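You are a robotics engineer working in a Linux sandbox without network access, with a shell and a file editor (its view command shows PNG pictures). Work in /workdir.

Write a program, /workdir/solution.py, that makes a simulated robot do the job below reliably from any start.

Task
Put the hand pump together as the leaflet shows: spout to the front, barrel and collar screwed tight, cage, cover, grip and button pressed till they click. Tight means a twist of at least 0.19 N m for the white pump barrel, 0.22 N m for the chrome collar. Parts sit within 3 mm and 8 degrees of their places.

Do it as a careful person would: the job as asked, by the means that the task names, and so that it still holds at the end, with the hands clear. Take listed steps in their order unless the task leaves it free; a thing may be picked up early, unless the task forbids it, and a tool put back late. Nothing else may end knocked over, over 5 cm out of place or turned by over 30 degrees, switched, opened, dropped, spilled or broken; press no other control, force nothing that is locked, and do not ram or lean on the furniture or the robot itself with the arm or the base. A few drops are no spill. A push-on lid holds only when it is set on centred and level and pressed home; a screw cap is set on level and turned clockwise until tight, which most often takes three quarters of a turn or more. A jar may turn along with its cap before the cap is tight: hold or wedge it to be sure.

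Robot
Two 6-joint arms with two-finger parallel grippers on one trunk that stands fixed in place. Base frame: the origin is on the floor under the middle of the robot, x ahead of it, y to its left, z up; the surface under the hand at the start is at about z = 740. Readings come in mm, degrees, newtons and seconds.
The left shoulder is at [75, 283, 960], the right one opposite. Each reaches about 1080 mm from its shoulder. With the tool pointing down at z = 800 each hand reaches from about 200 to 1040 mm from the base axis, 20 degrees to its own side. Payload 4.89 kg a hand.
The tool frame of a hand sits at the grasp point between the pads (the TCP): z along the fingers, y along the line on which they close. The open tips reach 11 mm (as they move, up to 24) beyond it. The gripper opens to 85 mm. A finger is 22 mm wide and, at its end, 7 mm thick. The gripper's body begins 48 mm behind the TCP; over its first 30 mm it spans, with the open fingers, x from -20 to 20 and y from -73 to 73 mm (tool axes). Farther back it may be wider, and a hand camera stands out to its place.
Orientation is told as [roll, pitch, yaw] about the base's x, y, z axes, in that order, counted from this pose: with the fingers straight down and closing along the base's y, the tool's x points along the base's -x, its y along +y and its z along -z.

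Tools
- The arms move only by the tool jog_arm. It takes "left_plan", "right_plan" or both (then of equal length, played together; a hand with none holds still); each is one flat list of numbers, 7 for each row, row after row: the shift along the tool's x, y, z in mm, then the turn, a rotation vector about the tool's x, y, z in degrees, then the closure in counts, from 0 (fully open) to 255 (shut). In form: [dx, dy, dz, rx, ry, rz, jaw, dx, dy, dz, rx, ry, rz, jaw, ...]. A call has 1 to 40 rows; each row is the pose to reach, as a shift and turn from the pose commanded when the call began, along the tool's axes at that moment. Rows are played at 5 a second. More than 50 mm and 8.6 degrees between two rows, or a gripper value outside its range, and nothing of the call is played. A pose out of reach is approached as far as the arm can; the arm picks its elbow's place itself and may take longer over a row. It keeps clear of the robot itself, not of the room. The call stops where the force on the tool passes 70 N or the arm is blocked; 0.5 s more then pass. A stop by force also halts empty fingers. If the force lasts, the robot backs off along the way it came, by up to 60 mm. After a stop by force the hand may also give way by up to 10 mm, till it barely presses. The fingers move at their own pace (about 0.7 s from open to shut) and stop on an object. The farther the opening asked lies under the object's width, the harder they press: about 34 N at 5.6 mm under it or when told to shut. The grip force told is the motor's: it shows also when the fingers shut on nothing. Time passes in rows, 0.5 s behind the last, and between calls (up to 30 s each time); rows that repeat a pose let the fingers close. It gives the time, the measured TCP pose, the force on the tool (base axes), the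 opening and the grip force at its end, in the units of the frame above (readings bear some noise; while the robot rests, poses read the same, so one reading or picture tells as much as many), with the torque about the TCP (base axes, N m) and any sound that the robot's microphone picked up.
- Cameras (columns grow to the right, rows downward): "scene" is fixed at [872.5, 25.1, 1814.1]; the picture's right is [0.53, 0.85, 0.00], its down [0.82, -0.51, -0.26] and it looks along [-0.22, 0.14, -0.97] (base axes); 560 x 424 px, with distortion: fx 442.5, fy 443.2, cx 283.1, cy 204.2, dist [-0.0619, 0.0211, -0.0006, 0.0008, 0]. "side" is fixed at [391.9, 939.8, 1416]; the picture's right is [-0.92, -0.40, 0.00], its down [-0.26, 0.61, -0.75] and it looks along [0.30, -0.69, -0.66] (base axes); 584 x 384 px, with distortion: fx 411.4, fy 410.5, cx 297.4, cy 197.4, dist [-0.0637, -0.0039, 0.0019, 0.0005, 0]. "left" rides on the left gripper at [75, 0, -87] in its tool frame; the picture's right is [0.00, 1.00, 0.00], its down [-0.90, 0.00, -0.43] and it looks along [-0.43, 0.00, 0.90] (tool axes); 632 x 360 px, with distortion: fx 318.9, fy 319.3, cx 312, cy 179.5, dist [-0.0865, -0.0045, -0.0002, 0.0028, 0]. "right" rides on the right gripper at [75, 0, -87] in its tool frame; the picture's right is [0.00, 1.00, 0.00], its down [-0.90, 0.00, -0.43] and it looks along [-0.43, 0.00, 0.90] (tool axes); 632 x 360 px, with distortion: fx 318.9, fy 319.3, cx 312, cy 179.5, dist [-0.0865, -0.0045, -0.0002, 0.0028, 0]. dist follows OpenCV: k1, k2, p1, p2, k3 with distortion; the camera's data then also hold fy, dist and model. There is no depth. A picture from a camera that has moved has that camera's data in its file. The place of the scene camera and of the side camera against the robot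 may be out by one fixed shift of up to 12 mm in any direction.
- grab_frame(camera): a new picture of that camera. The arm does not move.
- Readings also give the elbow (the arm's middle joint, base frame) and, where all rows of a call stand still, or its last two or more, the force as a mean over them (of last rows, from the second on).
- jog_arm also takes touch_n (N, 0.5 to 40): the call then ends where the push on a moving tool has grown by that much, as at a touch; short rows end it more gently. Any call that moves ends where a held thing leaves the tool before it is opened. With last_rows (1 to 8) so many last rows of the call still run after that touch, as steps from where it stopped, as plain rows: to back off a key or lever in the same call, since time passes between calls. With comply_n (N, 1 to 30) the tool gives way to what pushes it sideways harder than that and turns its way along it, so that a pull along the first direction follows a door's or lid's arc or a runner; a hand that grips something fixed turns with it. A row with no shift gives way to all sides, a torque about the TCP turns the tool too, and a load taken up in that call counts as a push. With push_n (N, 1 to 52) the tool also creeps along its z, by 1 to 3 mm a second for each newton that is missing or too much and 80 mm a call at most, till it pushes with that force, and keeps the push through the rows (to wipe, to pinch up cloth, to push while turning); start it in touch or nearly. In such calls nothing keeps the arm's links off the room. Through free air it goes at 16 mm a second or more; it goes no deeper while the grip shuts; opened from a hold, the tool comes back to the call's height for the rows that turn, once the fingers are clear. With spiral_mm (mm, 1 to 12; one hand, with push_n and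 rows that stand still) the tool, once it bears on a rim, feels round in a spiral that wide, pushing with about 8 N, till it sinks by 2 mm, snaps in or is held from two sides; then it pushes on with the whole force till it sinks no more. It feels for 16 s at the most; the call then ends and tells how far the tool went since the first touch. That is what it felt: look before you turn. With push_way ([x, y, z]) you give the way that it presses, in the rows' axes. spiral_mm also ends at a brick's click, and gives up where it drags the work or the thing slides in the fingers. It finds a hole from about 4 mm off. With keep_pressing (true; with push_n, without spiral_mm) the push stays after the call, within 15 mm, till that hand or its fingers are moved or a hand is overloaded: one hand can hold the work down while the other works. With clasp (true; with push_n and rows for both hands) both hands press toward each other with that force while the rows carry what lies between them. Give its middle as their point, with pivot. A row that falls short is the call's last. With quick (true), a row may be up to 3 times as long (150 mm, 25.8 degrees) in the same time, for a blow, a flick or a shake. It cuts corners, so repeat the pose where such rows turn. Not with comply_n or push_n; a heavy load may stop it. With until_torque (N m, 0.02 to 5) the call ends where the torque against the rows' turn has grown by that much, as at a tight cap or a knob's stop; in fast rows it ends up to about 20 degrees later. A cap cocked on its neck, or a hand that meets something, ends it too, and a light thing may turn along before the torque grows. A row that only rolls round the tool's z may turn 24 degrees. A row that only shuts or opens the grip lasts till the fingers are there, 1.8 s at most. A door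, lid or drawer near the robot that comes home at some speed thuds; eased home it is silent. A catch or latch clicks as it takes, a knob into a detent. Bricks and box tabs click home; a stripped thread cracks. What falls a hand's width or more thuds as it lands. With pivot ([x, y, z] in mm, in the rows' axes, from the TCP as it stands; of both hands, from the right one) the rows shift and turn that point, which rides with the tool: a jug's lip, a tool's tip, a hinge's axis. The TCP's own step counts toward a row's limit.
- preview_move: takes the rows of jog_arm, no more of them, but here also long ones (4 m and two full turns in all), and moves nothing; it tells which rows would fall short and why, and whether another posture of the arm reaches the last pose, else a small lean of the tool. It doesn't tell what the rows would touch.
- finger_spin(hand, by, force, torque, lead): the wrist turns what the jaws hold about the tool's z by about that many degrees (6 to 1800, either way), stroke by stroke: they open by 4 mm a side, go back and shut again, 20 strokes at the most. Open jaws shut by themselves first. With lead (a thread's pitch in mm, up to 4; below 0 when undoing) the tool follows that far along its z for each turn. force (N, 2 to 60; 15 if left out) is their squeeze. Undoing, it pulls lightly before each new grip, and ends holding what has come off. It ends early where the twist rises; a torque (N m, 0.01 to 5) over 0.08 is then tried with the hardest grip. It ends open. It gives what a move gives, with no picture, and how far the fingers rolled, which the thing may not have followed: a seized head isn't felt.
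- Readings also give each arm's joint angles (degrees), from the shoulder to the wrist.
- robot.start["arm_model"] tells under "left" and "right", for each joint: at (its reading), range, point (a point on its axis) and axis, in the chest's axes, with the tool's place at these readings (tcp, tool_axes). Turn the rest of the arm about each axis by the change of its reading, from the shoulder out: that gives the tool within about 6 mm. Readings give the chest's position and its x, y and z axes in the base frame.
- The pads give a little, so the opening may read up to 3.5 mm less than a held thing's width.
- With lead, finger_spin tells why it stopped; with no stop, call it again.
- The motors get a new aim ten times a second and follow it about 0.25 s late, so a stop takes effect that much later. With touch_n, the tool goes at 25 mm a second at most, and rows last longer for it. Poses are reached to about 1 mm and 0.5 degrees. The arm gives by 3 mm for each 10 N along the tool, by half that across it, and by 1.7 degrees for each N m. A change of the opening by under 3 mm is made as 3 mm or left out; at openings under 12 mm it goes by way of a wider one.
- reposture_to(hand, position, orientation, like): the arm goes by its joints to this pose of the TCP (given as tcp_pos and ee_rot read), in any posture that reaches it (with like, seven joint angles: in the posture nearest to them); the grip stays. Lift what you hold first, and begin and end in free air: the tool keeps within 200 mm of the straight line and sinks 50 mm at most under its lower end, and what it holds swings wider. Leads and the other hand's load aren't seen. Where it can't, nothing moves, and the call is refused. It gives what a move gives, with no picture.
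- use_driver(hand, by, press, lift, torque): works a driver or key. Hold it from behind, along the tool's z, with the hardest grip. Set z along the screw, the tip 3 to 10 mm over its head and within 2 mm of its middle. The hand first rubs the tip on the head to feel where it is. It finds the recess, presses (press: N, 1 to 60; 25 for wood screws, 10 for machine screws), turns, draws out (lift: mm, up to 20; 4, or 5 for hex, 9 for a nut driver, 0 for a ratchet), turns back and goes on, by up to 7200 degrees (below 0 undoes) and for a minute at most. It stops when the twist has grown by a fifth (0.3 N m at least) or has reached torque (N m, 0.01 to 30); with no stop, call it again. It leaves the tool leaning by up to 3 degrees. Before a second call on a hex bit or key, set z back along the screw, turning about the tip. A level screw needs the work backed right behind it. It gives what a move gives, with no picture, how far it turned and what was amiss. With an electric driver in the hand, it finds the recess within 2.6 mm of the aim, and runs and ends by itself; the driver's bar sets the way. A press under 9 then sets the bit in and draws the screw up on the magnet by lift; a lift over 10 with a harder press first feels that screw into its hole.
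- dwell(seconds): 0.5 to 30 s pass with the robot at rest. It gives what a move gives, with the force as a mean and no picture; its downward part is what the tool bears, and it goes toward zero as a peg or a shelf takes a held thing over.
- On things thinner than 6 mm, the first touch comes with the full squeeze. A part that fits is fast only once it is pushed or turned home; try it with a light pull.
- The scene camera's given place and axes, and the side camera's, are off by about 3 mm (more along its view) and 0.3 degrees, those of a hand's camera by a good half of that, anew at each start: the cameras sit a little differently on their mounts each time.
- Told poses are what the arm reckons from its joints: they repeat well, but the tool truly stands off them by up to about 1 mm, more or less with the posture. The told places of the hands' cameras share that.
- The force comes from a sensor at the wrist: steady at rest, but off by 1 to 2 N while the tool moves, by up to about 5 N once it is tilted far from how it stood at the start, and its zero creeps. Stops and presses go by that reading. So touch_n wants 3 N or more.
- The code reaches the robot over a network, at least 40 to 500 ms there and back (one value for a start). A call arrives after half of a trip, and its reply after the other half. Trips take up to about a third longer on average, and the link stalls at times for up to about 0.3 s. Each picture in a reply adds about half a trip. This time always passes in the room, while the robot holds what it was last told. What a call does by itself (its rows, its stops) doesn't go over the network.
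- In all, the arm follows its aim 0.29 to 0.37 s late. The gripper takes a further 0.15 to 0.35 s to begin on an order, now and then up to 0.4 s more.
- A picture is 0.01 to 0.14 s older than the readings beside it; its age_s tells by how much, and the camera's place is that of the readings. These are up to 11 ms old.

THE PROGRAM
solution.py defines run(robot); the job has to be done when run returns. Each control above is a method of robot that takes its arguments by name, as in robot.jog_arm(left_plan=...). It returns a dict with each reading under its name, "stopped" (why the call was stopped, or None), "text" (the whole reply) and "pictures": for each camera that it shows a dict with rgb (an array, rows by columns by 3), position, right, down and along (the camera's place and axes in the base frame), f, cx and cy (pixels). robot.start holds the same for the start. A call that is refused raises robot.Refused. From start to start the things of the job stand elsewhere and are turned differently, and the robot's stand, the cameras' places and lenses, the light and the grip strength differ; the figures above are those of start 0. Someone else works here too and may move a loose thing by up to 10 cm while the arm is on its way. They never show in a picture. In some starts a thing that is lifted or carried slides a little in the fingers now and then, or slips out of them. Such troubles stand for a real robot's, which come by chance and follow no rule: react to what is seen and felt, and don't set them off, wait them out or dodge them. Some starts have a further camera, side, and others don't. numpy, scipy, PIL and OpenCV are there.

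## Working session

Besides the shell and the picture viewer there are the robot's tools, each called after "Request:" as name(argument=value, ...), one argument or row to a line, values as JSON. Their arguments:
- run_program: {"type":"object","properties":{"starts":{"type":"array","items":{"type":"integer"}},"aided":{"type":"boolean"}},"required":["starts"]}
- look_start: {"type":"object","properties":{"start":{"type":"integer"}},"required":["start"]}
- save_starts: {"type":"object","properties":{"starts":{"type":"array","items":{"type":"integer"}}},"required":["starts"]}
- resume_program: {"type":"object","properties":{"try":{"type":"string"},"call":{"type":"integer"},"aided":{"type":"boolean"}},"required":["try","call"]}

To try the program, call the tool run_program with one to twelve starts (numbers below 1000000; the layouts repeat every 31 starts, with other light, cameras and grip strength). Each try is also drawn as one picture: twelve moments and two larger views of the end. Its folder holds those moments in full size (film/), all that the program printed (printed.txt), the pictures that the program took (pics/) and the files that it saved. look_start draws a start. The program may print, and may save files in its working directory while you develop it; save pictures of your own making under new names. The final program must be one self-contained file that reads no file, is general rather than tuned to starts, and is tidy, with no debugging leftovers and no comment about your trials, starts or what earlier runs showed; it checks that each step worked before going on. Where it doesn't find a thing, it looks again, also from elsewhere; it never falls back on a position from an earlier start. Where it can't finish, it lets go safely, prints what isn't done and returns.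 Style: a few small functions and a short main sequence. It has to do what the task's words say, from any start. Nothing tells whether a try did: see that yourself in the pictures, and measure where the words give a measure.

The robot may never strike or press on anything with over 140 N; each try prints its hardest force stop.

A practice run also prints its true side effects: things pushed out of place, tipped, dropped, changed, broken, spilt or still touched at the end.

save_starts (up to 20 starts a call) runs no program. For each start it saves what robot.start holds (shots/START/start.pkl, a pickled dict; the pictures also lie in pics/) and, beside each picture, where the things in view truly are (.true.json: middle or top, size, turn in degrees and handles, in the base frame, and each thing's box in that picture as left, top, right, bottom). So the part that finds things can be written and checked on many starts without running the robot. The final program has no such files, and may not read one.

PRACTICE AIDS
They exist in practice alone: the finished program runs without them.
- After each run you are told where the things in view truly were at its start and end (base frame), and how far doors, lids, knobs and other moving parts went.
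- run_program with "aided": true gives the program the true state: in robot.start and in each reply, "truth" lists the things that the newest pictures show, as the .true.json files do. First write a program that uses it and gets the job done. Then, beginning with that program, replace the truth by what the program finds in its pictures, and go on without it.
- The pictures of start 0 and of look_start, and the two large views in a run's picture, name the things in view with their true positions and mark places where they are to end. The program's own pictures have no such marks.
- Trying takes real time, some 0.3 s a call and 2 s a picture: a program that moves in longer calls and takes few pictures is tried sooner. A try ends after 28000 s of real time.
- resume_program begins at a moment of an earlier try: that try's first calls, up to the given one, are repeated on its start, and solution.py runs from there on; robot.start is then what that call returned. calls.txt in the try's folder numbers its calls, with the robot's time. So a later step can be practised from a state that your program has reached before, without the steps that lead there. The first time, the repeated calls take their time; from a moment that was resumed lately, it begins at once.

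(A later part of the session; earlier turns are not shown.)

Request:
run_program(
  starts=[2053,2054,2055,2056,2057,2058,2059,2060],
)

```text
start 2053: the program ran to its end; ended at 1379 s after 540 calls; force stops 0; side effects: none; picture: runs/070_start2053/film.png
truly, at the start (base frame, mm): blue valve ball middle [832.0, -264.0, 756.0], turned 101.0 degrees; black gasket middle [890.0, 7.0, 742.0], turned -83.0 degrees; chrome spout middle [655.0, 388.0, 758.0], turned -77.0 degrees; green outlet valve middle [735.0, -252.0, 757.0], turned 148.0 degrees; orange plunger middle [911.0, -163.0, 789.0], turned 41.0 degrees; grey guide bush middle [605.0, -266.0, 756.0], turned 84.0 degrees; red rod seal middle [657.0, -6.0, 742.0], turned -42.0 degrees; yellow ball cage middle [600.0, -181.0, 759.0], turned -45.0 degrees; white pump barrel middle [668.0, 193.0, 785.0], turned -83.0 degrees; chrome valve cover middle [671.0, -211.0, 759.0], turned 37.0 degrees; chrome collar middle [738.0, -105.0, 765.0], turned 96.0 degrees; black ribbed grip middle [642.0, 294.0, 750.0], turned -134.0 degrees; grey grip button middle [749.0, -164.0, 763.0], turned -90.0 degrees; small draining board middle [714.0, -159.0, 750.0], turned -90.0 degrees; hand pump leaflet middle [878.0, 330.0, 873.0], turned -86.0 degrees
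truly, at the end (base frame, mm): blue valve ball middle [744.0, 80.0, 809.0], turned 128.0 degrees; black gasket middle [745.0, 81.0, 837.0], turned -99.0 degrees; chrome spout middle [710.0, 80.0, 857.0], turned -90.0 degrees; green outlet valve middle [688.0, 80.0, 876.0], turned 178.0 degrees; orange plunger middle [745.0, 80.0, 871.0], turned 63.0 degrees; grey guide bush middle [744.0, 80.0, 881.0], turned 139.0 degrees; red rod seal middle [744.0, 80.0, 892.0], turned 13.0 degrees; yellow ball cage middle [744.0, 80.0, 811.0], turned -13.0 degrees; white pump barrel middle [744.0, 80.0, 835.0], turned -75.0 degrees; chrome valve cover middle [688.0, 80.0, 879.0], turned 76.0 degrees; chrome collar middle [744.0, 80.0, 884.0], turned 123.0 degrees; black ribbed grip middle [745.0, 80.0, 918.0], turned -134.0 degrees; grey grip button middle [745.0, 80.0, 929.0], turned -54.0 degrees; red outlet valve middle [629.0, 645.0, 758.0], turned -90.0 degrees; white hose elbow middle [689.0, 599.0, 769.0], turned -90.0 degrees; blue inlet valve middle [629.0, 700.0, 758.0], turned -90.0 degrees
The barrel is tight at 0.71 N m.
The collar is tight at 0.50 N m.
The pump is put together.

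start 2054: the program ran to its end; ended at 1567 s after 616 calls; force stops 0; side effects: none; picture: runs/070_start2054/film.png
truly, at the start (base frame, mm): blue valve ball middle [562.0, 364.0, 748.0], turned 91.0 degrees; black gasket middle [603.0, 150.0, 742.0], turned -16.0 degrees; chrome spout middle [723.0, 587.0, 758.0], turned -176.0 degrees; green outlet valve middle [920.0, 67.0, 749.0], turned -168.0 degrees; orange plunger middle [578.0, 67.0, 789.0], turned 22.0 degrees; grey guide bush middle [880.0, 187.0, 748.0], turned -36.0 degrees; red rod seal middle [934.0, 20.0, 742.0], turned -71.0 degrees; yellow ball cage middle [639.0, -5.0, 759.0], turned -90.0 degrees; white pump barrel middle [702.0, 359.0, 767.0], turned -151.0 degrees; chrome valve cover middle [713.0, -156.0, 751.0], turned -166.0 degrees; chrome collar middle [774.0, 70.0, 765.0], turned -90.0 degrees; black ribbed grip middle [671.0, 445.0, 750.0], turned -86.0 degrees; grey grip button middle [779.0, -10.0, 763.0], turned -90.0 degrees; hand pump leaflet middle [889.0, 489.0, 873.0], turned -91.0 degrees; small draining board middle [744.0, -5.0, 750.0], turned -90.0 degrees
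truly, at the end (base frame, mm): blue valve ball middle [744.0, 230.0, 809.0], turned 76.0 degrees; black gasket middle [744.0, 230.0, 837.0], turned -16.0 degrees; chrome spout middle [709.0, 230.0, 857.0], turned -90.0 degrees; orange plunger middle [745.0, 230.0, 871.0], turned 42.0 degrees; grey guide bush middle [744.0, 230.0, 881.0], turned -24.0 degrees; red rod seal middle [744.0, 230.0, 892.0], turned -75.0 degrees; yellow ball cage middle [744.0, 230.0, 811.0], turned -92.0 degrees; white pump barrel middle [744.0, 230.0, 835.0], turned 53.0 degrees; chrome valve cover middle [688.0, 230.0, 879.0], turned -127.0 degrees; chrome collar middle [744.0, 230.0, 884.0], turned -95.0 degrees; black ribbed grip middle [745.0, 230.0, 918.0], turned -106.0 degrees; grey grip button middle [745.0, 230.0, 929.0], turned -69.0 degrees; white hose elbow middle [689.0, 749.0, 769.0], turned -90.0 degrees; red outlet valve middle [629.0, 795.0, 758.0], turned -90.0 degrees; hand pump leaflet middle [889.0, 489.0, 873.0], turned -91.0 degrees; green pressure sensor middle [754.0, 760.0, 762.0], turned -90.0 degrees
the cage slipped out of the fingers
The barrel is tight at 0.54 N m.
The collar is tight at 0.71 N m.
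the valve slipped out of the fingers
the valve slipped out of the fingers
The pump is put together.

start 2055: the program ran to its end; ended at 1390 s after 576 calls; force stops 0; side effects: none; picture: runs/070_start2055/film.png
truly, at the start (base frame, mm): blue valve ball middle [621.0, 207.0, 748.0], turned -108.0 degrees; black gasket middle [986.0, -139.0, 742.0], turned 33.0 degrees; chrome spout middle [729.0, 502.0, 758.0], turned -86.0 degrees; green outlet valve middle [701.0, -204.0, 749.0], turned -90.0 degrees; orange plunger middle [721.0, 151.0, 750.0], turned 22.0 degrees; grey guide bush middle [627.0, -53.0, 748.0], turned 20.0 degrees; red rod seal middle [836.0, -98.0, 750.0], turned 90.0 degrees; yellow ball cage middle [718.0, -28.0, 759.0], turned 7.0 degrees; white pump barrel middle [697.0, 236.0, 785.0], turned -115.0 degrees; chrome valve cover middle [755.0, -197.0, 752.0], turned 175.0 degrees; chrome collar middle [833.0, 26.0, 765.0], turned -91.0 degrees; black ribbed grip middle [756.0, 374.0, 750.0], turned -102.0 degrees; grey grip button middle [822.0, -48.0, 763.0], turned -31.0 degrees
truly, at the end (base frame, mm): blue valve ball middle [794.0, 180.0, 809.0], turned -99.0 degrees; black gasket middle [794.0, 180.0, 837.0], turned 42.0 degrees; chrome spout middle [760.0, 180.0, 857.0], turned -90.0 degrees; orange plunger middle [795.0, 180.0, 871.0], turned 32.0 degrees; grey guide bush middle [794.0, 180.0, 881.0], turned 45.0 degrees; red rod seal middle [794.0, 180.0, 892.0], turned 112.0 degrees; yellow ball cage middle [794.0, 180.0, 811.0], turned 22.0 degrees; white pump barrel middle [794.0, 180.0, 835.0], turned 81.0 degrees; chrome valve cover middle [738.0, 180.0, 879.0], turned 40.0 degrees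; chrome collar middle [794.0, 180.0, 884.0], turned -86.0 degrees; black ribbed grip middle [795.0, 180.0, 918.0], turned -105.0 degrees; grey grip button middle [795.0, 180.0, 929.0], turned -1.0 degrees; white hose elbow middle [739.0, 700.0, 769.0], turned -90.0 degrees; brass thumb nut middle [739.0, 775.0, 755.0], turned -90.0 degrees; green pressure sensor middle [804.0, 710.0, 762.0], turned -90.0 degrees
The barrel is tight at 0.51 N m.
The collar is tight at 0.52 N m.
The pump is put together.

start 2056: the program ran to its end; ended at 1615 s after 609 calls; force stops 0; side effects: none; picture: runs/070_start2056/film.png
truly, at the start (base frame, mm): blue valve ball middle [568.0, -115.0, 748.0], turned 170.0 degrees; black gasket middle [922.0, 22.0, 742.0], turned -88.0 degrees; chrome spout middle [642.0, 398.0, 758.0], turned -159.0 degrees; green outlet valve middle [609.0, 41.0, 749.0], turned 24.0 degrees; orange plunger middle [806.0, -193.0, 797.0], turned 36.0 degrees; grey guide bush middle [651.0, -300.0, 748.0], turned -152.0 degrees; red rod seal middle [689.0, 55.0, 742.0], turned -65.0 degrees; yellow ball cage middle [650.0, -138.0, 759.0], turned -89.0 degrees; white pump barrel middle [712.0, 263.0, 767.0], turned 125.0 degrees; chrome valve cover middle [725.0, -160.0, 759.0], turned 128.0 degrees; chrome collar middle [791.0, -41.0, 765.0], turned 172.0 degrees; black ribbed grip middle [618.0, 276.0, 750.0], turned -89.0 degrees; grey grip button middle [790.0, -140.0, 763.0], turned -89.0 degrees; hand pump leaflet middle [890.0, 312.0, 873.0], turned -90.0 degrees; small draining board middle [755.0, -136.0, 750.0], turned -89.0 degrees
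truly, at the end (base frame, mm): blue valve ball middle [744.0, 80.0, 809.0], turned -160.0 degrees; black gasket middle [744.0, 81.0, 837.0], turned -132.0 degrees; chrome spout middle [709.0, 80.0, 857.0], turned -90.0 degrees; green outlet valve middle [688.0, 79.0, 876.0], turned 95.0 degrees; orange plunger middle [745.0, 80.0, 871.0], turned 58.0 degrees; red rod seal middle [745.0, 80.0, 892.0], turned -73.0 degrees; yellow ball cage middle [744.0, 80.0, 811.0], turned -48.0 degrees; white pump barrel middle [744.0, 80.0, 835.0], turned 171.0 degrees; chrome valve cover middle [688.0, 80.0, 879.0], turned 155.0 degrees; chrome collar middle [744.0, 80.0, 884.0], turned -178.0 degrees; black ribbed grip middle [745.0, 80.0, 918.0], turned -86.0 degrees; grey grip button middle [745.0, 80.0, 929.0], turned -82.0 degrees; red outlet valve middle [629.0, 645.0, 758.0], turned -90.0 degrees; white hose elbow middle [689.0, 600.0, 769.0], turned -90.0 degrees; blue inlet valve middle [629.0, 700.0, 758.0], turned -90.0 degrees; brass thumb nut middle [689.0, 675.0, 755.0], turned -90.0 degrees
the valve slipped out of the fingers
The barrel is tight at 0.62 N m.
The collar is tight at 0.57 N m.
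The pump is put together.

start 2057: the program ran to its end; ended at 1515 s after 639 calls; force stops 0; side effects: none; picture: runs/070_start2057/film.png
truly, at the start (base frame, mm): blue valve ball middle [916.0, 128.0, 748.0], turned 121.0 degrees; black gasket middle [945.0, -159.0, 748.0], turned -103.0 degrees; chrome spout middle [719.0, 432.0, 758.0], turned -114.0 degrees; green outlet valve middle [728.0, -91.0, 757.0], turned 72.0 degrees; orange plunger middle [924.0, -79.0, 797.0], turned 174.0 degrees; grey guide bush middle [678.0, 121.0, 748.0], turned 109.0 degrees; red rod seal middle [967.0, 58.0, 742.0], turned -32.0 degrees; yellow ball cage middle [679.0, -114.0, 759.0], turned -90.0 degrees; white pump barrel middle [756.0, 268.0, 767.0], turned -132.0 degrees; chrome valve cover middle [766.0, -160.0, 759.0], turned 94.0 degrees; chrome collar middle [814.0, -38.0, 765.0], turned -90.0 degrees; black ribbed grip middle [650.0, 303.0, 750.0], turned -90.0 degrees; grey grip button middle [819.0, -118.0, 763.0], turned -90.0 degrees; hand pump leaflet middle [929.0, 369.0, 873.0], turned -89.0 degrees; small draining board middle [784.0, -113.0, 750.0], turned -90.0 degrees; white hose elbow middle [739.0, 649.0, 769.0], turned -90.0 degrees
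truly, at the end (base frame, mm): blue valve ball middle [794.0, 130.0, 809.0], turned 57.0 degrees; black gasket middle [795.0, 130.0, 837.0], turned -105.0 degrees; chrome spout middle [759.0, 129.0, 857.0], turned -90.0 degrees; green outlet valve middle [738.0, 129.0, 876.0], turned 100.0 degrees; orange plunger middle [794.0, 130.0, 871.0], turned -174.0 degrees; grey guide bush middle [795.0, 130.0, 881.0], turned 118.0 degrees; red rod seal middle [794.0, 130.0, 892.0], turned -26.0 degrees; yellow ball cage middle [794.0, 130.0, 811.0], turned -57.0 degrees; white pump barrel middle [794.0, 130.0, 835.0], turned 43.0 degrees; chrome valve cover middle [738.0, 130.0, 879.0], turned 123.0 degrees; chrome collar middle [794.0, 130.0, 884.0], turned -85.0 degrees; black ribbed grip middle [794.0, 130.0, 918.0], turned -93.0 degrees; grey grip button middle [794.0, 130.0, 929.0], turned -76.0 degrees; red outlet valve middle [679.0, 695.0, 758.0], turned -90.0 degrees; white hose elbow middle [739.0, 649.0, 769.0], turned -90.0 degrees; blue inlet valve middle [679.0, 750.0, 758.0], turned -90.0 degrees
The barrel is tight at 0.52 N m.
the fingers met something on their way to the seal
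The collar is tight at 0.49 N m.
The pump is put together.

start 2058: the program ran to its end; ended at 1313 s after 549 calls; force stops 0; side effects: none; picture: runs/070_start2058/film.png
truly, at the start (base frame, mm): blue valve ball middle [682.0, -208.0, 756.0], turned -176.0 degrees; black gasket middle [886.0, -81.0, 754.0], turned -147.0 degrees; chrome spout middle [713.0, 417.0, 758.0], turned -38.0 degrees; green outlet valve middle [624.0, -73.0, 757.0], turned 65.0 degrees; orange plunger middle [997.0, -92.0, 789.0], turned -69.0 degrees; grey guide bush middle [877.0, 124.0, 748.0], turned -164.0 degrees; red rod seal middle [797.0, 38.0, 747.0], turned -73.0 degrees; yellow ball cage middle [664.0, -92.0, 759.0], turned -92.0 degrees; white pump barrel middle [665.0, 231.0, 785.0], turned -90.0 degrees; chrome valve cover middle [731.0, -174.0, 759.0], turned -92.0 degrees; chrome collar middle [801.0, -21.0, 765.0], turned -92.0 degrees; black ribbed grip middle [736.0, 286.0, 750.0], turned 88.0 degrees; grey grip button middle [804.0, -101.0, 763.0], turned -92.0 degrees; small draining board middle [769.0, -95.0, 750.0], turned -92.0 degrees
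truly, at the end (base frame, mm): blue valve ball middle [794.0, 130.0, 809.0], turned -140.0 degrees; black gasket middle [795.0, 130.0, 837.0], turned -147.0 degrees; chrome spout middle [759.0, 130.0, 857.0], turned -90.0 degrees; green outlet valve middle [738.0, 130.0, 876.0], turned 101.0 degrees; orange plunger middle [795.0, 130.0, 871.0], turned -30.0 degrees; grey guide bush middle [794.0, 130.0, 881.0], turned -97.0 degrees; red rod seal middle [794.0, 130.0, 892.0], turned -105.0 degrees; yellow ball cage middle [794.0, 130.0, 811.0], turned -58.0 degrees; white pump barrel middle [794.0, 130.0, 835.0], turned -76.0 degrees; chrome valve cover middle [738.0, 130.0, 879.0], turned -53.0 degrees; chrome collar middle [794.0, 130.0, 884.0], turned -87.0 degrees; black ribbed grip middle [795.0, 130.0, 918.0], turned 82.0 degrees; grey grip button middle [795.0, 130.0, 929.0], turned -62.0 degrees; red outlet valve middle [679.0, 695.0, 758.0], turned -90.0 degrees; white hose elbow middle [739.0, 650.0, 769.0], turned -90.0 degrees; blue inlet valve middle [679.0, 750.0, 758.0], turned -90.0 degrees
The barrel is tight at 0.50 N m.
The collar is tight at 0.52 N m.
The pump is put together.

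start 2059: the program ran to its end; ended at 1504 s after 571 calls; force stops 0; side effects: none; picture: runs/070_start2059/film.png
truly, at the start (base frame, mm): blue valve ball middle [606.0, 240.0, 748.0], turned 56.0 degrees; black gasket middle [962.0, -133.0, 742.0], turned 116.0 degrees; chrome spout middle [715.0, 514.0, 758.0], turned -48.0 degrees; green outlet valve middle [1007.0, 36.0, 749.0], turned 173.0 degrees; orange plunger middle [956.0, 161.0, 789.0], turned 160.0 degrees; grey guide bush middle [832.0, -141.0, 756.0], turned -36.0 degrees; red rod seal middle [624.0, 157.0, 742.0], turned 145.0 degrees; yellow ball cage middle [672.0, -34.0, 759.0], turned -88.0 degrees; white pump barrel middle [706.0, 272.0, 785.0], turned -67.0 degrees; chrome valve cover middle [738.0, -181.0, 752.0], turned -178.0 degrees; chrome collar middle [803.0, 47.0, 765.0], turned -88.0 degrees; black ribbed grip middle [719.0, 360.0, 750.0], turned -146.0 degrees; grey grip button middle [812.0, -33.0, 763.0], turned -88.0 degrees; small draining board middle [777.0, -29.0, 750.0], turned -88.0 degrees
truly, at the end (base frame, mm): blue valve ball middle [794.0, 180.0, 809.0], turned 63.0 degrees; black gasket middle [793.0, 181.0, 837.0], turned 137.0 degrees; chrome spout middle [760.0, 181.0, 857.0], turned -91.0 degrees; grey guide bush middle [794.0, 180.0, 881.0], turned -9.0 degrees; red rod seal middle [794.0, 180.0, 892.0], turned 163.0 degrees; yellow ball cage middle [794.0, 180.0, 811.0], turned -58.0 degrees; white pump barrel middle [794.0, 180.0, 835.0], turned -73.0 degrees; chrome valve cover middle [738.0, 181.0, 879.0], turned 3.0 degrees; chrome collar middle [794.0, 180.0, 884.0], turned -80.0 degrees; black ribbed grip middle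 [795.0, 180.0, 918.0], turned -156.0 degrees; grey grip button middle [795.0, 180.0, 929.0], turned -73.0 degrees; red outlet valve middle [679.0, 745.0, 758.0], turned -90.0 degrees; white hose elbow middle [739.0, 699.0, 769.0], turned -90.0 degrees; blue inlet valve middle [679.0, 800.0, 758.0], turned -90.0 degrees; brass thumb nut middle [739.0, 775.0, 755.0], turned -90.0 degrees; green pressure sensor middle [804.0, 710.0, 762.0], turned -90.0 degrees
The barrel is tight at 0.73 N m.
The collar is tight at 0.50 N m.
The pump is put together.

start 2060: the program ran to its end; ended at 1422 s after 552 calls; force stops 0; side effects: none; picture: runs/070_start2060/film.png
truly, at the start (base frame, mm): blue valve ball middle [713.0, 216.0, 748.0], turned 96.0 degrees; black gasket middle [868.0, -74.0, 750.0], turned 15.0 degrees; chrome spout middle [790.0, 589.0, 758.0], turned 85.0 degrees; green outlet valve middle [673.0, 131.0, 749.0], turned 54.0 degrees; orange plunger middle [1046.0, 129.0, 789.0], turned -133.0 degrees; grey guide bush middle [934.0, 20.0, 756.0], turned 16.0 degrees; red rod seal middle [1007.0, 262.0, 742.0], turned -40.0 degrees; yellow ball cage middle [739.0, 45.0, 759.0], turned -90.0 degrees; white pump barrel middle [813.0, 481.0, 767.0], turned -146.0 degrees; chrome valve cover middle [801.0, -93.0, 755.0], turned 94.0 degrees; chrome collar middle [874.0, 120.0, 765.0], turned -90.0 degrees; black ribbed grip middle [713.0, 450.0, 750.0], turned -105.0 degrees; grey grip button middle [879.0, 40.0, 763.0], turned -90.0 degrees; hand pump leaflet middle [988.0, 520.0, 873.0], turned -90.0 degrees
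truly, at the end (base frame, mm): blue valve ball middle [844.0, 280.0, 809.0], turned 104.0 degrees; black gasket middle [845.0, 280.0, 837.0], turned 16.0 degrees; chrome spout middle [810.0, 280.0, 857.0], turned -91.0 degrees; green outlet valve middle [788.0, 280.0, 876.0], turned 73.0 degrees; orange plunger middle [845.0, 280.0, 871.0], turned -129.0 degrees; grey guide bush middle [844.0, 280.0, 881.0], turned 18.0 degrees; white pump barrel middle [844.0, 280.0, 835.0], turned 73.0 degrees; chrome valve cover middle [788.0, 280.0, 879.0], turned 141.0 degrees; chrome collar middle [844.0, 280.0, 884.0], turned -101.0 degrees; black ribbed grip middle [845.0, 280.0, 918.0], turned -116.0 degrees; grey grip button middle [845.0, 280.0, 929.0], turned -75.0 degrees
The barrel is tight at 0.61 N m.
The collar is tight at 0.73 N m.
The pump is put together.
```

```bash
cd /workdir; cmp solution.py dev/final_070.py && echo same
```

```text
same
```

Request:
run_program(
  starts=[2061,2062,2063,2064,2065,2066,2067,2068],
)

```text
start 2061: the program ran to its end; ended at 1627 s after 605 calls; force stops 0; side effects: none; picture: runs/071_start2061/film.png
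truly, at the start (base frame, mm): blue valve ball middle [710.0, 14.0, 756.0], turned -33.0 degrees; black gasket middle [650.0, 144.0, 742.0], turned -175.0 degrees; chrome spout middle [656.0, 502.0, 758.0], turned -177.0 degrees; green outlet valve middle [728.0, -193.0, 757.0], turned 159.0 degrees; orange plunger middle [888.0, 98.0, 789.0], turned 170.0 degrees; grey guide bush middle [724.0, 92.0, 748.0], turned -139.0 degrees; red rod seal middle [953.0, -252.0, 742.0], turned -117.0 degrees; yellow ball cage middle [698.0, -102.0, 759.0], turned -96.0 degrees; white pump barrel middle [710.0, 261.0, 767.0], turned -127.0 degrees; chrome valve cover middle [776.0, -155.0, 759.0], turned 6.0 degrees; chrome collar middle [828.0, -24.0, 765.0], turned 143.0 degrees; black ribbed grip middle [738.0, 381.0, 750.0], turned 78.0 degrees; grey grip button middle [837.0, -121.0, 763.0], turned -96.0 degrees
truly, at the end (base frame, mm): blue valve ball middle [794.0, 130.0, 809.0], turned -17.0 degrees; black gasket middle [794.0, 131.0, 837.0], turned -166.0 degrees; chrome spout middle [760.0, 130.0, 857.0], turned -90.0 degrees; green outlet valve middle [739.0, 130.0, 876.0], turned -161.0 degrees; orange plunger middle [795.0, 130.0, 871.0], turned -178.0 degrees; grey guide bush middle [795.0, 131.0, 881.0], turned -139.0 degrees; yellow ball cage middle [794.0, 130.0, 811.0], turned -66.0 degrees; white pump barrel middle [794.0, 130.0, 835.0], turned -41.0 degrees; chrome valve cover middle [739.0, 130.0, 879.0], turned 27.0 degrees; chrome collar middle [794.0, 130.0, 884.0], turned 152.0 degrees; black ribbed grip middle [795.0, 130.0, 918.0], turned 76.0 degrees; grey grip button middle [795.0, 130.0, 929.0], turned -83.0 degrees; red outlet valve middle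 [679.0, 695.0, 758.0], turned -90.0 degrees; white hose elbow middle [739.0, 650.0, 769.0], turned -90.0 degrees; brass thumb nut middle [739.0, 725.0, 755.0], turned -90.0 degrees; green pressure sensor middle [804.0, 660.0, 762.0], turned -90.0 degrees
The barrel is tight at 0.77 N m.
The collar is tight at 0.57 N m.
The pump is put together.

start 2062: the program ran to its end; ended at 1450 s after 588 calls; force stops 0; side effects: none; picture: runs/071_start2062/film.png
truly, at the start (base frame, mm): blue valve ball middle [620.0, 60.0, 748.0], turned 117.0 degrees; black gasket middle [907.0, 112.0, 742.0], turned 89.0 degrees; chrome spout middle [726.0, 456.0, 758.0], turned 32.0 degrees; green outlet valve middle [728.0, 9.0, 757.0], turned -137.0 degrees; orange plunger middle [693.0, -166.0, 797.0], turned -165.0 degrees; grey guide bush middle [995.0, -141.0, 748.0], turned 6.0 degrees; red rod seal middle [664.0, 113.0, 742.0], turned 64.0 degrees; yellow ball cage middle [674.0, -113.0, 759.0], turned -92.0 degrees; white pump barrel middle [681.0, 212.0, 767.0], turned -157.0 degrees; chrome valve cover middle [741.0, -196.0, 759.0], turned -92.0 degrees; chrome collar middle [812.0, -43.0, 765.0], turned -92.0 degrees; black ribbed grip middle [725.0, 307.0, 750.0], turned -116.0 degrees; grey grip button middle [799.0, -117.0, 763.0], turned 178.0 degrees; hand pump leaflet middle [942.0, 372.0, 873.0], turned -90.0 degrees; small draining board middle [779.0, -117.0, 750.0], turned -92.0 degrees; white hose elbow middle [739.0, 649.0, 769.0], turned -90.0 degrees
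truly, at the end (base frame, mm): blue valve ball middle [794.0, 130.0, 809.0], turned 134.0 degrees; black gasket middle [794.0, 129.0, 837.0], turned 10.0 degrees; chrome spout middle [760.0, 130.0, 857.0], turned -90.0 degrees; green outlet valve middle [738.0, 131.0, 876.0], turned -110.0 degrees; orange plunger middle [795.0, 130.0, 871.0], turned -135.0 degrees; grey guide bush middle [794.0, 129.0, 881.0], turned 45.0 degrees; red rod seal middle [795.0, 130.0, 892.0], turned 60.0 degrees; yellow ball cage middle [794.0, 130.0, 811.0], turned 58.0 degrees; white pump barrel middle [794.0, 130.0, 835.0], turned 40.0 degrees; chrome valve cover middle [738.0, 130.0, 879.0], turned -68.0 degrees; chrome collar middle [794.0, 130.0, 884.0], turned -88.0 degrees; black ribbed grip middle [795.0, 130.0, 918.0], turned -113.0 degrees; grey grip button middle [795.0, 130.0, 929.0], turned -151.0 degrees; red outlet valve middle [679.0, 695.0, 758.0], turned -90.0 degrees; white hose elbow middle [739.0, 649.0, 769.0], turned -90.0 degrees; blue inlet valve middle [679.0, 750.0, 758.0], turned -90.0 degrees
the cage slipped out of the fingers
The barrel is tight at 0.64 N m.
The collar is tight at 0.59 N m.
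The pump is put together.

start 2063: the program ran to its end; ended at 1770 s after 669 calls; force stops 0; side effects: none; picture: runs/071_start2063/film.png
truly, at the start (base frame, mm): blue valve ball middle [678.0, -110.0, 756.0], turned -20.0 degrees; black gasket middle [628.0, 111.0, 742.0], turned -164.0 degrees; chrome spout middle [670.0, 552.0, 758.0], turned 14.0 degrees; green outlet valve middle [963.0, -86.0, 757.0], turned 62.0 degrees; orange plunger middle [593.0, 15.0, 789.0], turned 171.0 degrees; grey guide bush middle [773.0, -197.0, 748.0], turned -131.0 degrees; red rod seal middle [908.0, -163.0, 747.0], turned -115.0 degrees; yellow ball cage middle [711.0, -8.0, 759.0], turned -142.0 degrees; white pump barrel middle [652.0, 293.0, 767.0], turned -171.0 degrees; chrome valve cover middle [787.0, -103.0, 759.0], turned -92.0 degrees; chrome collar middle [857.0, 50.0, 765.0], turned -92.0 degrees; black ribbed grip middle [668.0, 385.0, 750.0], turned -129.0 degrees; grey grip button middle [859.0, -30.0, 763.0], turned -92.0 degrees
truly, at the end (base frame, mm): black gasket middle [744.0, 181.0, 837.0], turned -141.0 degrees; chrome spout middle [711.0, 187.0, 857.0], turned -101.0 degrees; orange plunger middle [745.0, 180.0, 871.0], turned -168.0 degrees; grey guide bush middle [744.0, 180.0, 881.0], turned -120.0 degrees; yellow ball cage middle [744.0, 180.0, 811.0], turned -118.0 degrees; white pump barrel middle [744.0, 180.0, 835.0], turned 88.0 degrees; chrome valve cover middle [690.0, 191.0, 879.0], turned -62.0 degrees; chrome collar middle [744.0, 180.0, 884.0], turned -97.0 degrees; black ribbed grip middle [745.0, 180.0, 918.0], turned -141.0 degrees; grey grip button middle [745.0, 180.0, 929.0], turned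 -79.0 degrees; white hose elbow middle [689.0, 700.0, 769.0], turned -90.0 degrees; red outlet valve middle [629.0, 745.0, 758.0], turned -90.0 degrees; blue inlet valve middle [629.0, 800.0, 758.0], turned -90.0 degrees; green pressure sensor middle [754.0, 710.0, 762.0], turned -90.0 degrees; brass thumb nut middle [689.0, 775.0, 755.0], turned -90.0 degrees; hand pump leaflet middle [888.0, 420.0, 873.0], turned -90.0 degrees
the barrel slipped out of the fingers
The barrel is tight at 0.72 N m.
the spout slipped out of the fingers
the spout slipped out of the fingers
the seal slipped out of the fingers
The collar is tight at 0.50 N m.
The pump is put together.

start 2064: the program ran to its end; ended at 1651 s after 699 calls; force stops 0; side effects: none; picture: runs/071_start2064/film.png
truly, at the start (base frame, mm): blue valve ball middle [905.0, 32.0, 748.0], turned -8.0 degrees; black gasket middle [918.0, -25.0, 749.0], turned -95.0 degrees; chrome spout middle [715.0, 452.0, 758.0], turned 150.0 degrees; green outlet valve middle [626.0, -137.0, 749.0], turned 159.0 degrees; orange plunger middle [848.0, -253.0, 797.0], turned -7.0 degrees; grey guide bush middle [1003.0, -120.0, 748.0], turned -15.0 degrees; red rod seal middle [663.0, 160.0, 742.0], turned -73.0 degrees; yellow ball cage middle [689.0, -155.0, 759.0], turned -90.0 degrees; white pump barrel middle [780.0, 189.0, 785.0], turned -77.0 degrees; chrome valve cover middle [753.0, -185.0, 759.0], turned 52.0 degrees; chrome collar middle [815.0, -95.0, 765.0], turned -87.0 degrees; black ribbed grip middle [659.0, 252.0, 750.0], turned -127.0 degrees; grey grip button middle [829.0, -160.0, 763.0], turned -90.0 degrees; hand pump leaflet middle [942.0, 288.0, 873.0], turned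 -88.0 degrees; small draining board middle [794.0, -155.0, 750.0], turned -90.0 degrees
truly, at the end (base frame, mm): black gasket middle [794.0, 81.0, 837.0], turned -159.0 degrees; chrome spout middle [760.0, 80.0, 857.0], turned -90.0 degrees; green outlet valve middle [738.0, 81.0, 876.0], turned -171.0 degrees; grey guide bush middle [794.0, 80.0, 881.0], turned 12.0 degrees; red rod seal middle [794.0, 80.0, 892.0], turned -65.0 degrees; yellow ball cage middle [794.0, 80.0, 811.0], turned -57.0 degrees; white pump barrel middle [794.0, 80.0, 835.0], turned -65.0 degrees; chrome valve cover middle [738.0, 80.0, 879.0], turned 127.0 degrees; chrome collar middle [794.0, 80.0, 884.0], turned -80.0 degrees; black ribbed grip middle [794.0, 80.0, 918.0], turned -121.0 degrees; grey grip button middle [794.0, 80.0, 929.0], turned 85.0 degrees; red outlet valve middle [679.0, 645.0, 758.0], turned -90.0 degrees; white hose elbow middle [739.0, 599.0, 769.0], turned -90.0 degrees; blue inlet valve middle [679.0, 700.0, 758.0], turned -90.0 degrees; brass thumb nut middle [739.0, 675.0, 755.0], turned -90.0 degrees; red outlet valve middle [679.0, 755.0, 758.0], turned -90.0 degrees
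The barrel is tight at 0.58 N m.
The collar is tight at 0.51 N m.
the button slipped out of the fingers
the button slipped out of the fingers
The pump is put together.

start 2065: the program ran to its end; ended at 1474 s after 617 calls; force stops 0; side effects: none; picture: runs/071_start2065/film.png
truly, at the start (base frame, mm): blue valve ball middle [832.0, 150.0, 748.0], turned -52.0 degrees; black gasket middle [705.0, 174.0, 742.0], turned -14.0 degrees; chrome spout middle [687.0, 540.0, 758.0], turned 106.0 degrees; green outlet valve middle [994.0, -121.0, 749.0], turned -113.0 degrees; orange plunger middle [812.0, -155.0, 789.0], turned 156.0 degrees; grey guide bush middle [814.0, -83.0, 756.0], turned 27.0 degrees; red rod seal middle [891.0, -137.0, 748.0], turned 121.0 degrees; yellow ball cage middle [689.0, -5.0, 759.0], turned -90.0 degrees; white pump barrel middle [776.0, 382.0, 785.0], turned -60.0 degrees; chrome valve cover middle [742.0, -66.0, 759.0], turned -99.0 degrees; chrome collar middle [813.0, 82.0, 765.0], turned -67.0 degrees; black ribbed grip middle [670.0, 399.0, 750.0], turned -53.0 degrees; grey grip button middle [829.0, -10.0, 763.0], turned -90.0 degrees; small draining board middle [794.0, -5.0, 750.0], turned -90.0 degrees
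truly, at the end (base frame, mm): black gasket middle [794.0, 230.0, 837.0], turned -29.0 degrees; chrome spout middle [760.0, 230.0, 857.0], turned -91.0 degrees; orange plunger middle [795.0, 230.0, 871.0], turned 154.0 degrees; grey guide bush middle [794.0, 230.0, 881.0], turned 45.0 degrees; red rod seal middle [794.0, 230.0, 892.0], turned 75.0 degrees; yellow ball cage middle [794.0, 230.0, 811.0], turned -70.0 degrees; white pump barrel middle [794.0, 230.0, 835.0], turned -75.0 degrees; chrome valve cover middle [739.0, 230.0, 879.0], turned -73.0 degrees; chrome collar middle [794.0, 230.0, 884.0], turned -82.0 degrees; black ribbed grip middle [795.0, 230.0, 918.0], turned -60.0 degrees; grey grip button middle [795.0, 230.0, 929.0], turned -75.0 degrees; white hose elbow middle [739.0, 749.0, 769.0], turned -90.0 degrees; red outlet valve middle [679.0, 795.0, 758.0], turned -90.0 degrees
The barrel is tight at 0.51 N m.
the plunger slipped out of the fingers
The collar is tight at 0.51 N m.
The pump is put together.

start 2066: the program ran to its end; ended at 1547 s after 644 calls; force stops 0; side effects: none; picture: runs/071_start2066/film.png
truly, at the start (base frame, mm): blue valve ball middle [565.0, 11.0, 748.0], turned -116.0 degrees; black gasket middle [840.0, 252.0, 742.0], turned 166.0 degrees; chrome spout middle [667.0, 640.0, 758.0], turned -102.0 degrees; green outlet valve middle [578.0, 73.0, 749.0], turned -64.0 degrees; orange plunger middle [657.0, -105.0, 789.0], turned 170.0 degrees; grey guide bush middle [901.0, 49.0, 753.0], turned -19.0 degrees; red rod seal middle [665.0, 214.0, 742.0], turned 25.0 degrees; yellow ball cage middle [639.0, 45.0, 759.0], turned -90.0 degrees; white pump barrel middle [677.0, 429.0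, 785.0], turned -81.0 degrees; chrome valve cover middle [730.0, -101.0, 752.0], turned 1.0 degrees; chrome collar middle [774.0, 120.0, 765.0], turned -90.0 degrees; black ribbed grip middle [633.0, 520.0, 750.0], turned 76.0 degrees; grey grip button middle [779.0, 40.0, 763.0], turned -90.0 degrees; hand pump leaflet middle [887.0, 521.0, 873.0], turned -88.0 degrees; small draining board middle [744.0, 45.0, 750.0], turned -90.0 degrees
truly, at the end (base frame, mm): blue valve ball middle [744.0, 280.0, 809.0], turned -83.0 degrees; black gasket middle [743.0, 280.0, 837.0], turned -137.0 degrees; chrome spout middle [710.0, 280.0, 857.0], turned -90.0 degrees; green outlet valve middle [688.0, 280.0, 876.0], turned -43.0 degrees; orange plunger middle [745.0, 280.0, 871.0], turned -150.0 degrees; grey guide bush middle [744.0, 280.0, 881.0], turned -12.0 degrees; red rod seal middle [744.0, 280.0, 892.0], turned 46.0 degrees; yellow ball cage middle [744.0, 280.0, 811.0], turned -68.0 degrees; white pump barrel middle [744.0, 280.0, 835.0], turned -87.0 degrees; chrome valve cover middle [688.0, 280.0, 879.0], turned 132.0 degrees; chrome collar middle [744.0, 280.0, 884.0], turned -87.0 degrees; black ribbed grip middle [745.0, 280.0, 918.0], turned 46.0 degrees; grey grip button middle [745.0, 280.0, 929.0], turned -72.0 degrees; white hose elbow middle [689.0, 799.0, 769.0], turned -90.0 degrees; hand pump leaflet middle [887.0, 521.0, 873.0], turned -88.0 degrees
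the cage slipped out of the fingers
The barrel is tight at 0.52 N m.
the seal slipped out of the fingers
The collar is tight at 0.48 N m.
The pump is put together.

start 2067: the program ran to its end; ended at 1288 s after 531 calls; force stops 0; side effects: none; picture: runs/071_start2067/film.png
truly, at the start (base frame, mm): blue valve ball middle [639.0, 135.0, 748.0], turned 47.0 degrees; black gasket middle [892.0, 157.0, 742.0], turned 115.0 degrees; chrome spout middle [675.0, 559.0, 758.0], turned 76.0 degrees; green outlet valve middle [573.0, 187.0, 749.0], turned -83.0 degrees; orange plunger middle [946.0, 85.0, 789.0], turned 163.0 degrees; grey guide bush middle [683.0, 228.0, 748.0], turned -58.0 degrees; red rod seal middle [827.0, 184.0, 742.0], turned 76.0 degrees; yellow ball cage middle [652.0, 2.0, 759.0], turned -122.0 degrees; white pump barrel middle [718.0, 425.0, 767.0], turned -141.0 degrees; chrome valve cover middle [720.0, -52.0, 759.0], turned 7.0 degrees; chrome collar middle [773.0, 94.0, 765.0], turned 149.0 degrees; black ribbed grip middle [593.0, 443.0, 750.0], turned -94.0 degrees; grey grip button middle [784.0, 25.0, 755.0], turned -127.0 degrees; hand pump leaflet middle [892.0, 479.0, 873.0], turned -90.0 degrees; small draining board middle [744.0, -5.0, 750.0], turned -90.0 degrees
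truly, at the end (base frame, mm): blue valve ball middle [744.0, 230.0, 809.0], turned 131.0 degrees; black gasket middle [745.0, 230.0, 837.0], turned 103.0 degrees; chrome spout middle [710.0, 230.0, 857.0], turned -90.0 degrees; green outlet valve middle [688.0, 229.0, 876.0], turned -64.0 degrees; orange plunger middle [745.0, 230.0, 871.0], turned 167.0 degrees; grey guide bush middle [744.0, 230.0, 881.0], turned -67.0 degrees; red rod seal middle [744.0, 230.0, 892.0], turned 56.0 degrees; yellow ball cage middle [744.0, 230.0, 811.0], turned -98.0 degrees; white pump barrel middle [744.0, 230.0, 835.0], turned 45.0 degrees; chrome valve cover middle [688.0, 230.0, 879.0], turned 31.0 degrees; chrome collar middle [744.0, 230.0, 884.0], turned 155.0 degrees; black ribbed grip middle [745.0, 230.0, 918.0], turned -115.0 degrees; grey grip button middle [745.0, 230.0, 929.0], turned -114.0 degrees; white hose elbow middle [689.0, 749.0, 769.0], turned -90.0 degrees; red outlet valve middle [629.0, 795.0, 758.0], turned -90.0 degrees; green pressure sensor middle [754.0, 760.0, 762.0], turned -90.0 degrees
The barrel is tight at 0.50 N m.
The collar is tight at 0.53 N m.
The pump is put together.

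start 2068: the program ran to its end; ended at 1668 s after 661 calls; force stops 0; side effects: none; picture: runs/071_start2068/film.png
truly, at the start (base frame, mm): blue valve ball middle [932.0, -104.0, 756.0], turned 147.0 degrees; black gasket middle [652.0, 70.0, 742.0], turned -112.0 degrees; chrome spout middle [680.0, 402.0, 758.0], turned -102.0 degrees; green outlet valve middle [730.0, 22.0, 749.0], turned 141.0 degrees; orange plunger middle [991.0, 97.0, 789.0], turned 96.0 degrees; grey guide bush middle [848.0, -302.0, 748.0], turned -179.0 degrees; red rod seal middle [877.0, 58.0, 742.0], turned -100.0 degrees; yellow ball cage middle [673.0, -140.0, 759.0], turned -8.0 degrees; white pump barrel middle [673.0, 169.0, 785.0], turned -122.0 degrees; chrome valve cover middle [743.0, -232.0, 759.0], turned 165.0 degrees; chrome collar middle [824.0, -80.0, 765.0], turned -90.0 degrees; black ribbed grip middle [671.0, 310.0, 750.0], turned -71.0 degrees; grey grip button middle [829.0, -160.0, 763.0], turned -90.0 degrees; small draining board middle [794.0, -155.0, 750.0], turned -90.0 degrees
truly, at the end (base frame, mm): blue valve ball middle [794.0, 80.0, 809.0], turned 160.0 degrees; black gasket middle [795.0, 80.0, 837.0], turned -103.0 degrees; chrome spout middle [760.0, 80.0, 857.0], turned -90.0 degrees; green outlet valve middle [739.0, 80.0, 876.0], turned 161.0 degrees; grey guide bush middle [794.0, 80.0, 881.0], turned -56.0 degrees; red rod seal middle [794.0, 80.0, 892.0], turned -104.0 degrees; yellow ball cage middle [794.0, 80.0, 811.0], turned 31.0 degrees; white pump barrel middle [794.0, 80.0, 835.0], turned -106.0 degrees; chrome valve cover middle [738.0, 80.0, 879.0], turned -165.0 degrees; chrome collar middle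 [794.0, 80.0, 884.0], turned -95.0 degrees; black ribbed grip middle [794.0, 80.0, 918.0], turned -70.0 degrees; grey grip button middle [794.0, 80.0, 929.0], turned -78.0 degrees; red outlet valve middle [679.0, 645.0, 758.0], turned -90.0 degrees; white hose elbow middle [739.0, 599.0, 769.0], turned -90.0 degrees; blue inlet valve middle [679.0, 700.0, 758.0], turned -90.0 degrees; brass thumb nut middle [739.0, 675.0, 755.0], turned -90.0 degrees
The barrel is tight at 0.82 N m.
The collar is tight at 0.87 N m.
The pump is put together.
```

```bash
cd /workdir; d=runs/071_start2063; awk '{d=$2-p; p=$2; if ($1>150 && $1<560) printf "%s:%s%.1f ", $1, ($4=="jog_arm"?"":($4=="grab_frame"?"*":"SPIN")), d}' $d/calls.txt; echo
```

```text
151:*0.4 152:3.4 153:*0.3 154:4.5 155:*0.4 156:4.0 157:*0.4 158:10.5 159:*0.4 160:1.7 161:2.4 162:1.8 163:1.2 164:1.9 165:5.5 166:*0.3 167:1.9 168:2.1 169:1.6 170:1.6 171:3.9 172:*0.4 173:4.9 174:*0.4 175:5.5 176:3.4 177:*0.4 178:9.9 179:*0.4 180:1.6 181:2.4 182:2.3 183:1.2 184:1.8 185:4.1 186:*0.4 187:1.8 188:3.1 189:SPIN69.6 190:1.6 191:3.7 192:1.4 193:3.7 194:1.6 195:1.6 196:1.7 197:3.4 198:SPIN18.0 199:1.6 200:3.4 201:3.4 202:1.6 203:1.2 204:1.3 205:1.2 206:1.6 207:1.7 208:2.5 209:*0.3 210:5.8 211:*0.4 212:5.7 213:*0.4 214:4.4 215:*0.4 216:1.7 217:2.7 218:1.8 219:1.2 220:1.8 221:4.0 222:*0.3 223:2.0 224:2.4 225:1.7 226:1.7 227:2.1 228:2.4 229:1.8 230:1.6 231:3.9 232:2.5 233:1.8 234:2.0 235:4.8 236:1.3 237:4.6 238:1.6 239:1.8 240:4.0 241:*0.3 242:4.9 243:*0.4 244:5.5 245:3.4 246:*0.5 247:6.0 248:*0.4 249:1.7 250:2.4 251:1.8 252:1.2 253:1.8 254:1.9 255:1.7 256:*0.4 257:5.0 258:*0.3 259:5.5 260:3.4 261:*0.4 262:3.7 263:*0.4 264:5.7 265:*0.5 266:4.1 267:*0.3 268:5.8 269:*0.4 270:4.9 271:*0.4 272:4.9 273:*0.4 274:6.7 275:*0.4 276:1.6 277:2.5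 278:1.6 279:1.2 280:1.9 281:1.7 282:1.6 283:1.9 284:*0.3 285:4.9 286:*0.4 287:5.5 288:3.4 289:*0.5 290:6.2 291:*0.3 292:1.7 293:2.4 294:1.6 295:1.2 296:1.8 297:7.3 298:*0.5 299:1.9 300:4.3 301:1.6 302:1.6 303:1.7 304:1.4 305:4.4 306:1.6 307:1.6 308:2.9 309:*0.4 310:5.0 311:*0.3 312:5.6 313:3.5 314:*0.4 315:6.7 316:*0.4 317:1.7 318:2.5 319:1.5 320:1.3 321:1.9 322:5.6 323:*0.3 324:1.9 325:5.3 326:1.7 327:1.6 328:1.6 329:1.5 330:2.6 331:1.4 332:3.9 333:*0.3 334:5.0 335:*0.4 336:5.5 337:3.5 338:*0.4 339:9.8 340:*0.3 341:1.7 342:2.4 343:1.6 344:1.2 345:1.9 346:4.5 347:*0.5 348:1.8 349:2.2 350:1.7 351:1.6 352:2.2 353:*0.4 354:4.9 355:*0.3 356:5.6 357:3.4 358:*0.4 359:8.3 360:*0.3 361:1.7 362:2.4 363:1.7 364:1.2 365:1.8 366:6.3 367:*0.4 368:1.9 369:4.6 370:1.7 371:1.6 372:1.7 373:1.4 374:4.5 375:1.6 376:1.8 377:4.8 378:*0.4 379:5.0 380:*0.4 381:5.3 382:*0.4 383:9.5 384:5.0 385:*0.4 386:1.6 387:2.5 388:1.4 389:1.8 390:1.2 391:1.8 392:6.2 393:*0.3 394:1.9 395:2.3 396:1.6 397:1.6 398:4.7 399:4.6 400:*0.4 401:4.9 402:*0.3 403:5.5 404:3.4 405:*0.4 406:6.5 407:*0.4 408:1.6 409:2.8 410:1.5 411:2.3 412:1.2 413:1.8 414:1.9 415:2.3 416:*0.4 417:5.0 418:*0.4 419:5.5 420:3.4 421:*0.4 422:2.6 423:*0.4 424:3.9 425:*0.4 426:5.7 427:*0.4 428:2.3 429:*0.4 430:4.9 431:*0.4 432:4.9 433:*0.4 434:6.4 435:*0.4 436:1.6 437:2.5 438:1.4 439:1.6 440:1.2 441:1.8 442:5.8 443:*0.4 444:1.8 445:1.9 446:3.2 447:1.6 448:1.6 449:1.7 450:1.4 451:3.7 452:1.7 453:1.6 454:2.9 455:*0.4 456:5.0 457:*0.4 458:5.5 459:3.4 460:*0.4 461:6.6 462:*0.4 463:1.6 464:2.4 465:2.3 466:1.2 467:1.8 468:5.4 469:*0.4 470:1.8 471:4.3 472:SPIN70.2 473:1.6 474:4.0 475:1.4 476:4.9 477:1.6 478:2.0 479:1.9 480:*0.3 481:4.9 482:*0.4 483:5.7 484:3.6 485:*0.4 486:6.4 487:4.2 488:1.6 489:1.4 490:1.6 491:1.6 492:2.4 493:*0.4 494:4.9 495:*0.4 496:5.4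 497:3.9 498:*0.3 499:6.9 500:3.5 501:SPIN18.4 502:1.7 503:3.6 504:3.4 505:1.9 506:1.2 507:1.6 508:1.6 509:1.9 510:*0.4 511:5.3 512:*0.4 513:3.1 514:*0.4 515:4.7 516:*0.4 517:5.7 518:1.8 519:*0.4 520:3.7 521:*0.4 522:11.6 523:4.9 524:*0.3 525:1.7 526:2.4 527:2.4 528:1.2 529:1.8 530:6.0 531:*0.4 532:1.8 533:2.4 534:1.6 535:1.6 536:4.7 537:4.6 538:*0.5 539:4.9 540:*0.4 541:5.5 542:3.4 543:*0.4 544:7.9 545:*0.4 546:1.7 547:2.4 548:1.8 549:1.2 550:1.8 551:5.2 552:*0.4 553:1.9 554:2.3 555:2.0 556:1.6 557:1.6 558:1.4 559:2.3 
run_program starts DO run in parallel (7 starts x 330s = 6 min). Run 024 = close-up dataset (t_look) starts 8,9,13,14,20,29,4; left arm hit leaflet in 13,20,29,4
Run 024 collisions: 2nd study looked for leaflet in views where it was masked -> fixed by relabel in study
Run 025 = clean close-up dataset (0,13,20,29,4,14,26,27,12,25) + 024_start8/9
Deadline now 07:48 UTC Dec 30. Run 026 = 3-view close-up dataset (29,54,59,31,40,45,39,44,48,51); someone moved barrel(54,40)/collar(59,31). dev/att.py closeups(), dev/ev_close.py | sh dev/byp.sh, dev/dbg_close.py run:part
```

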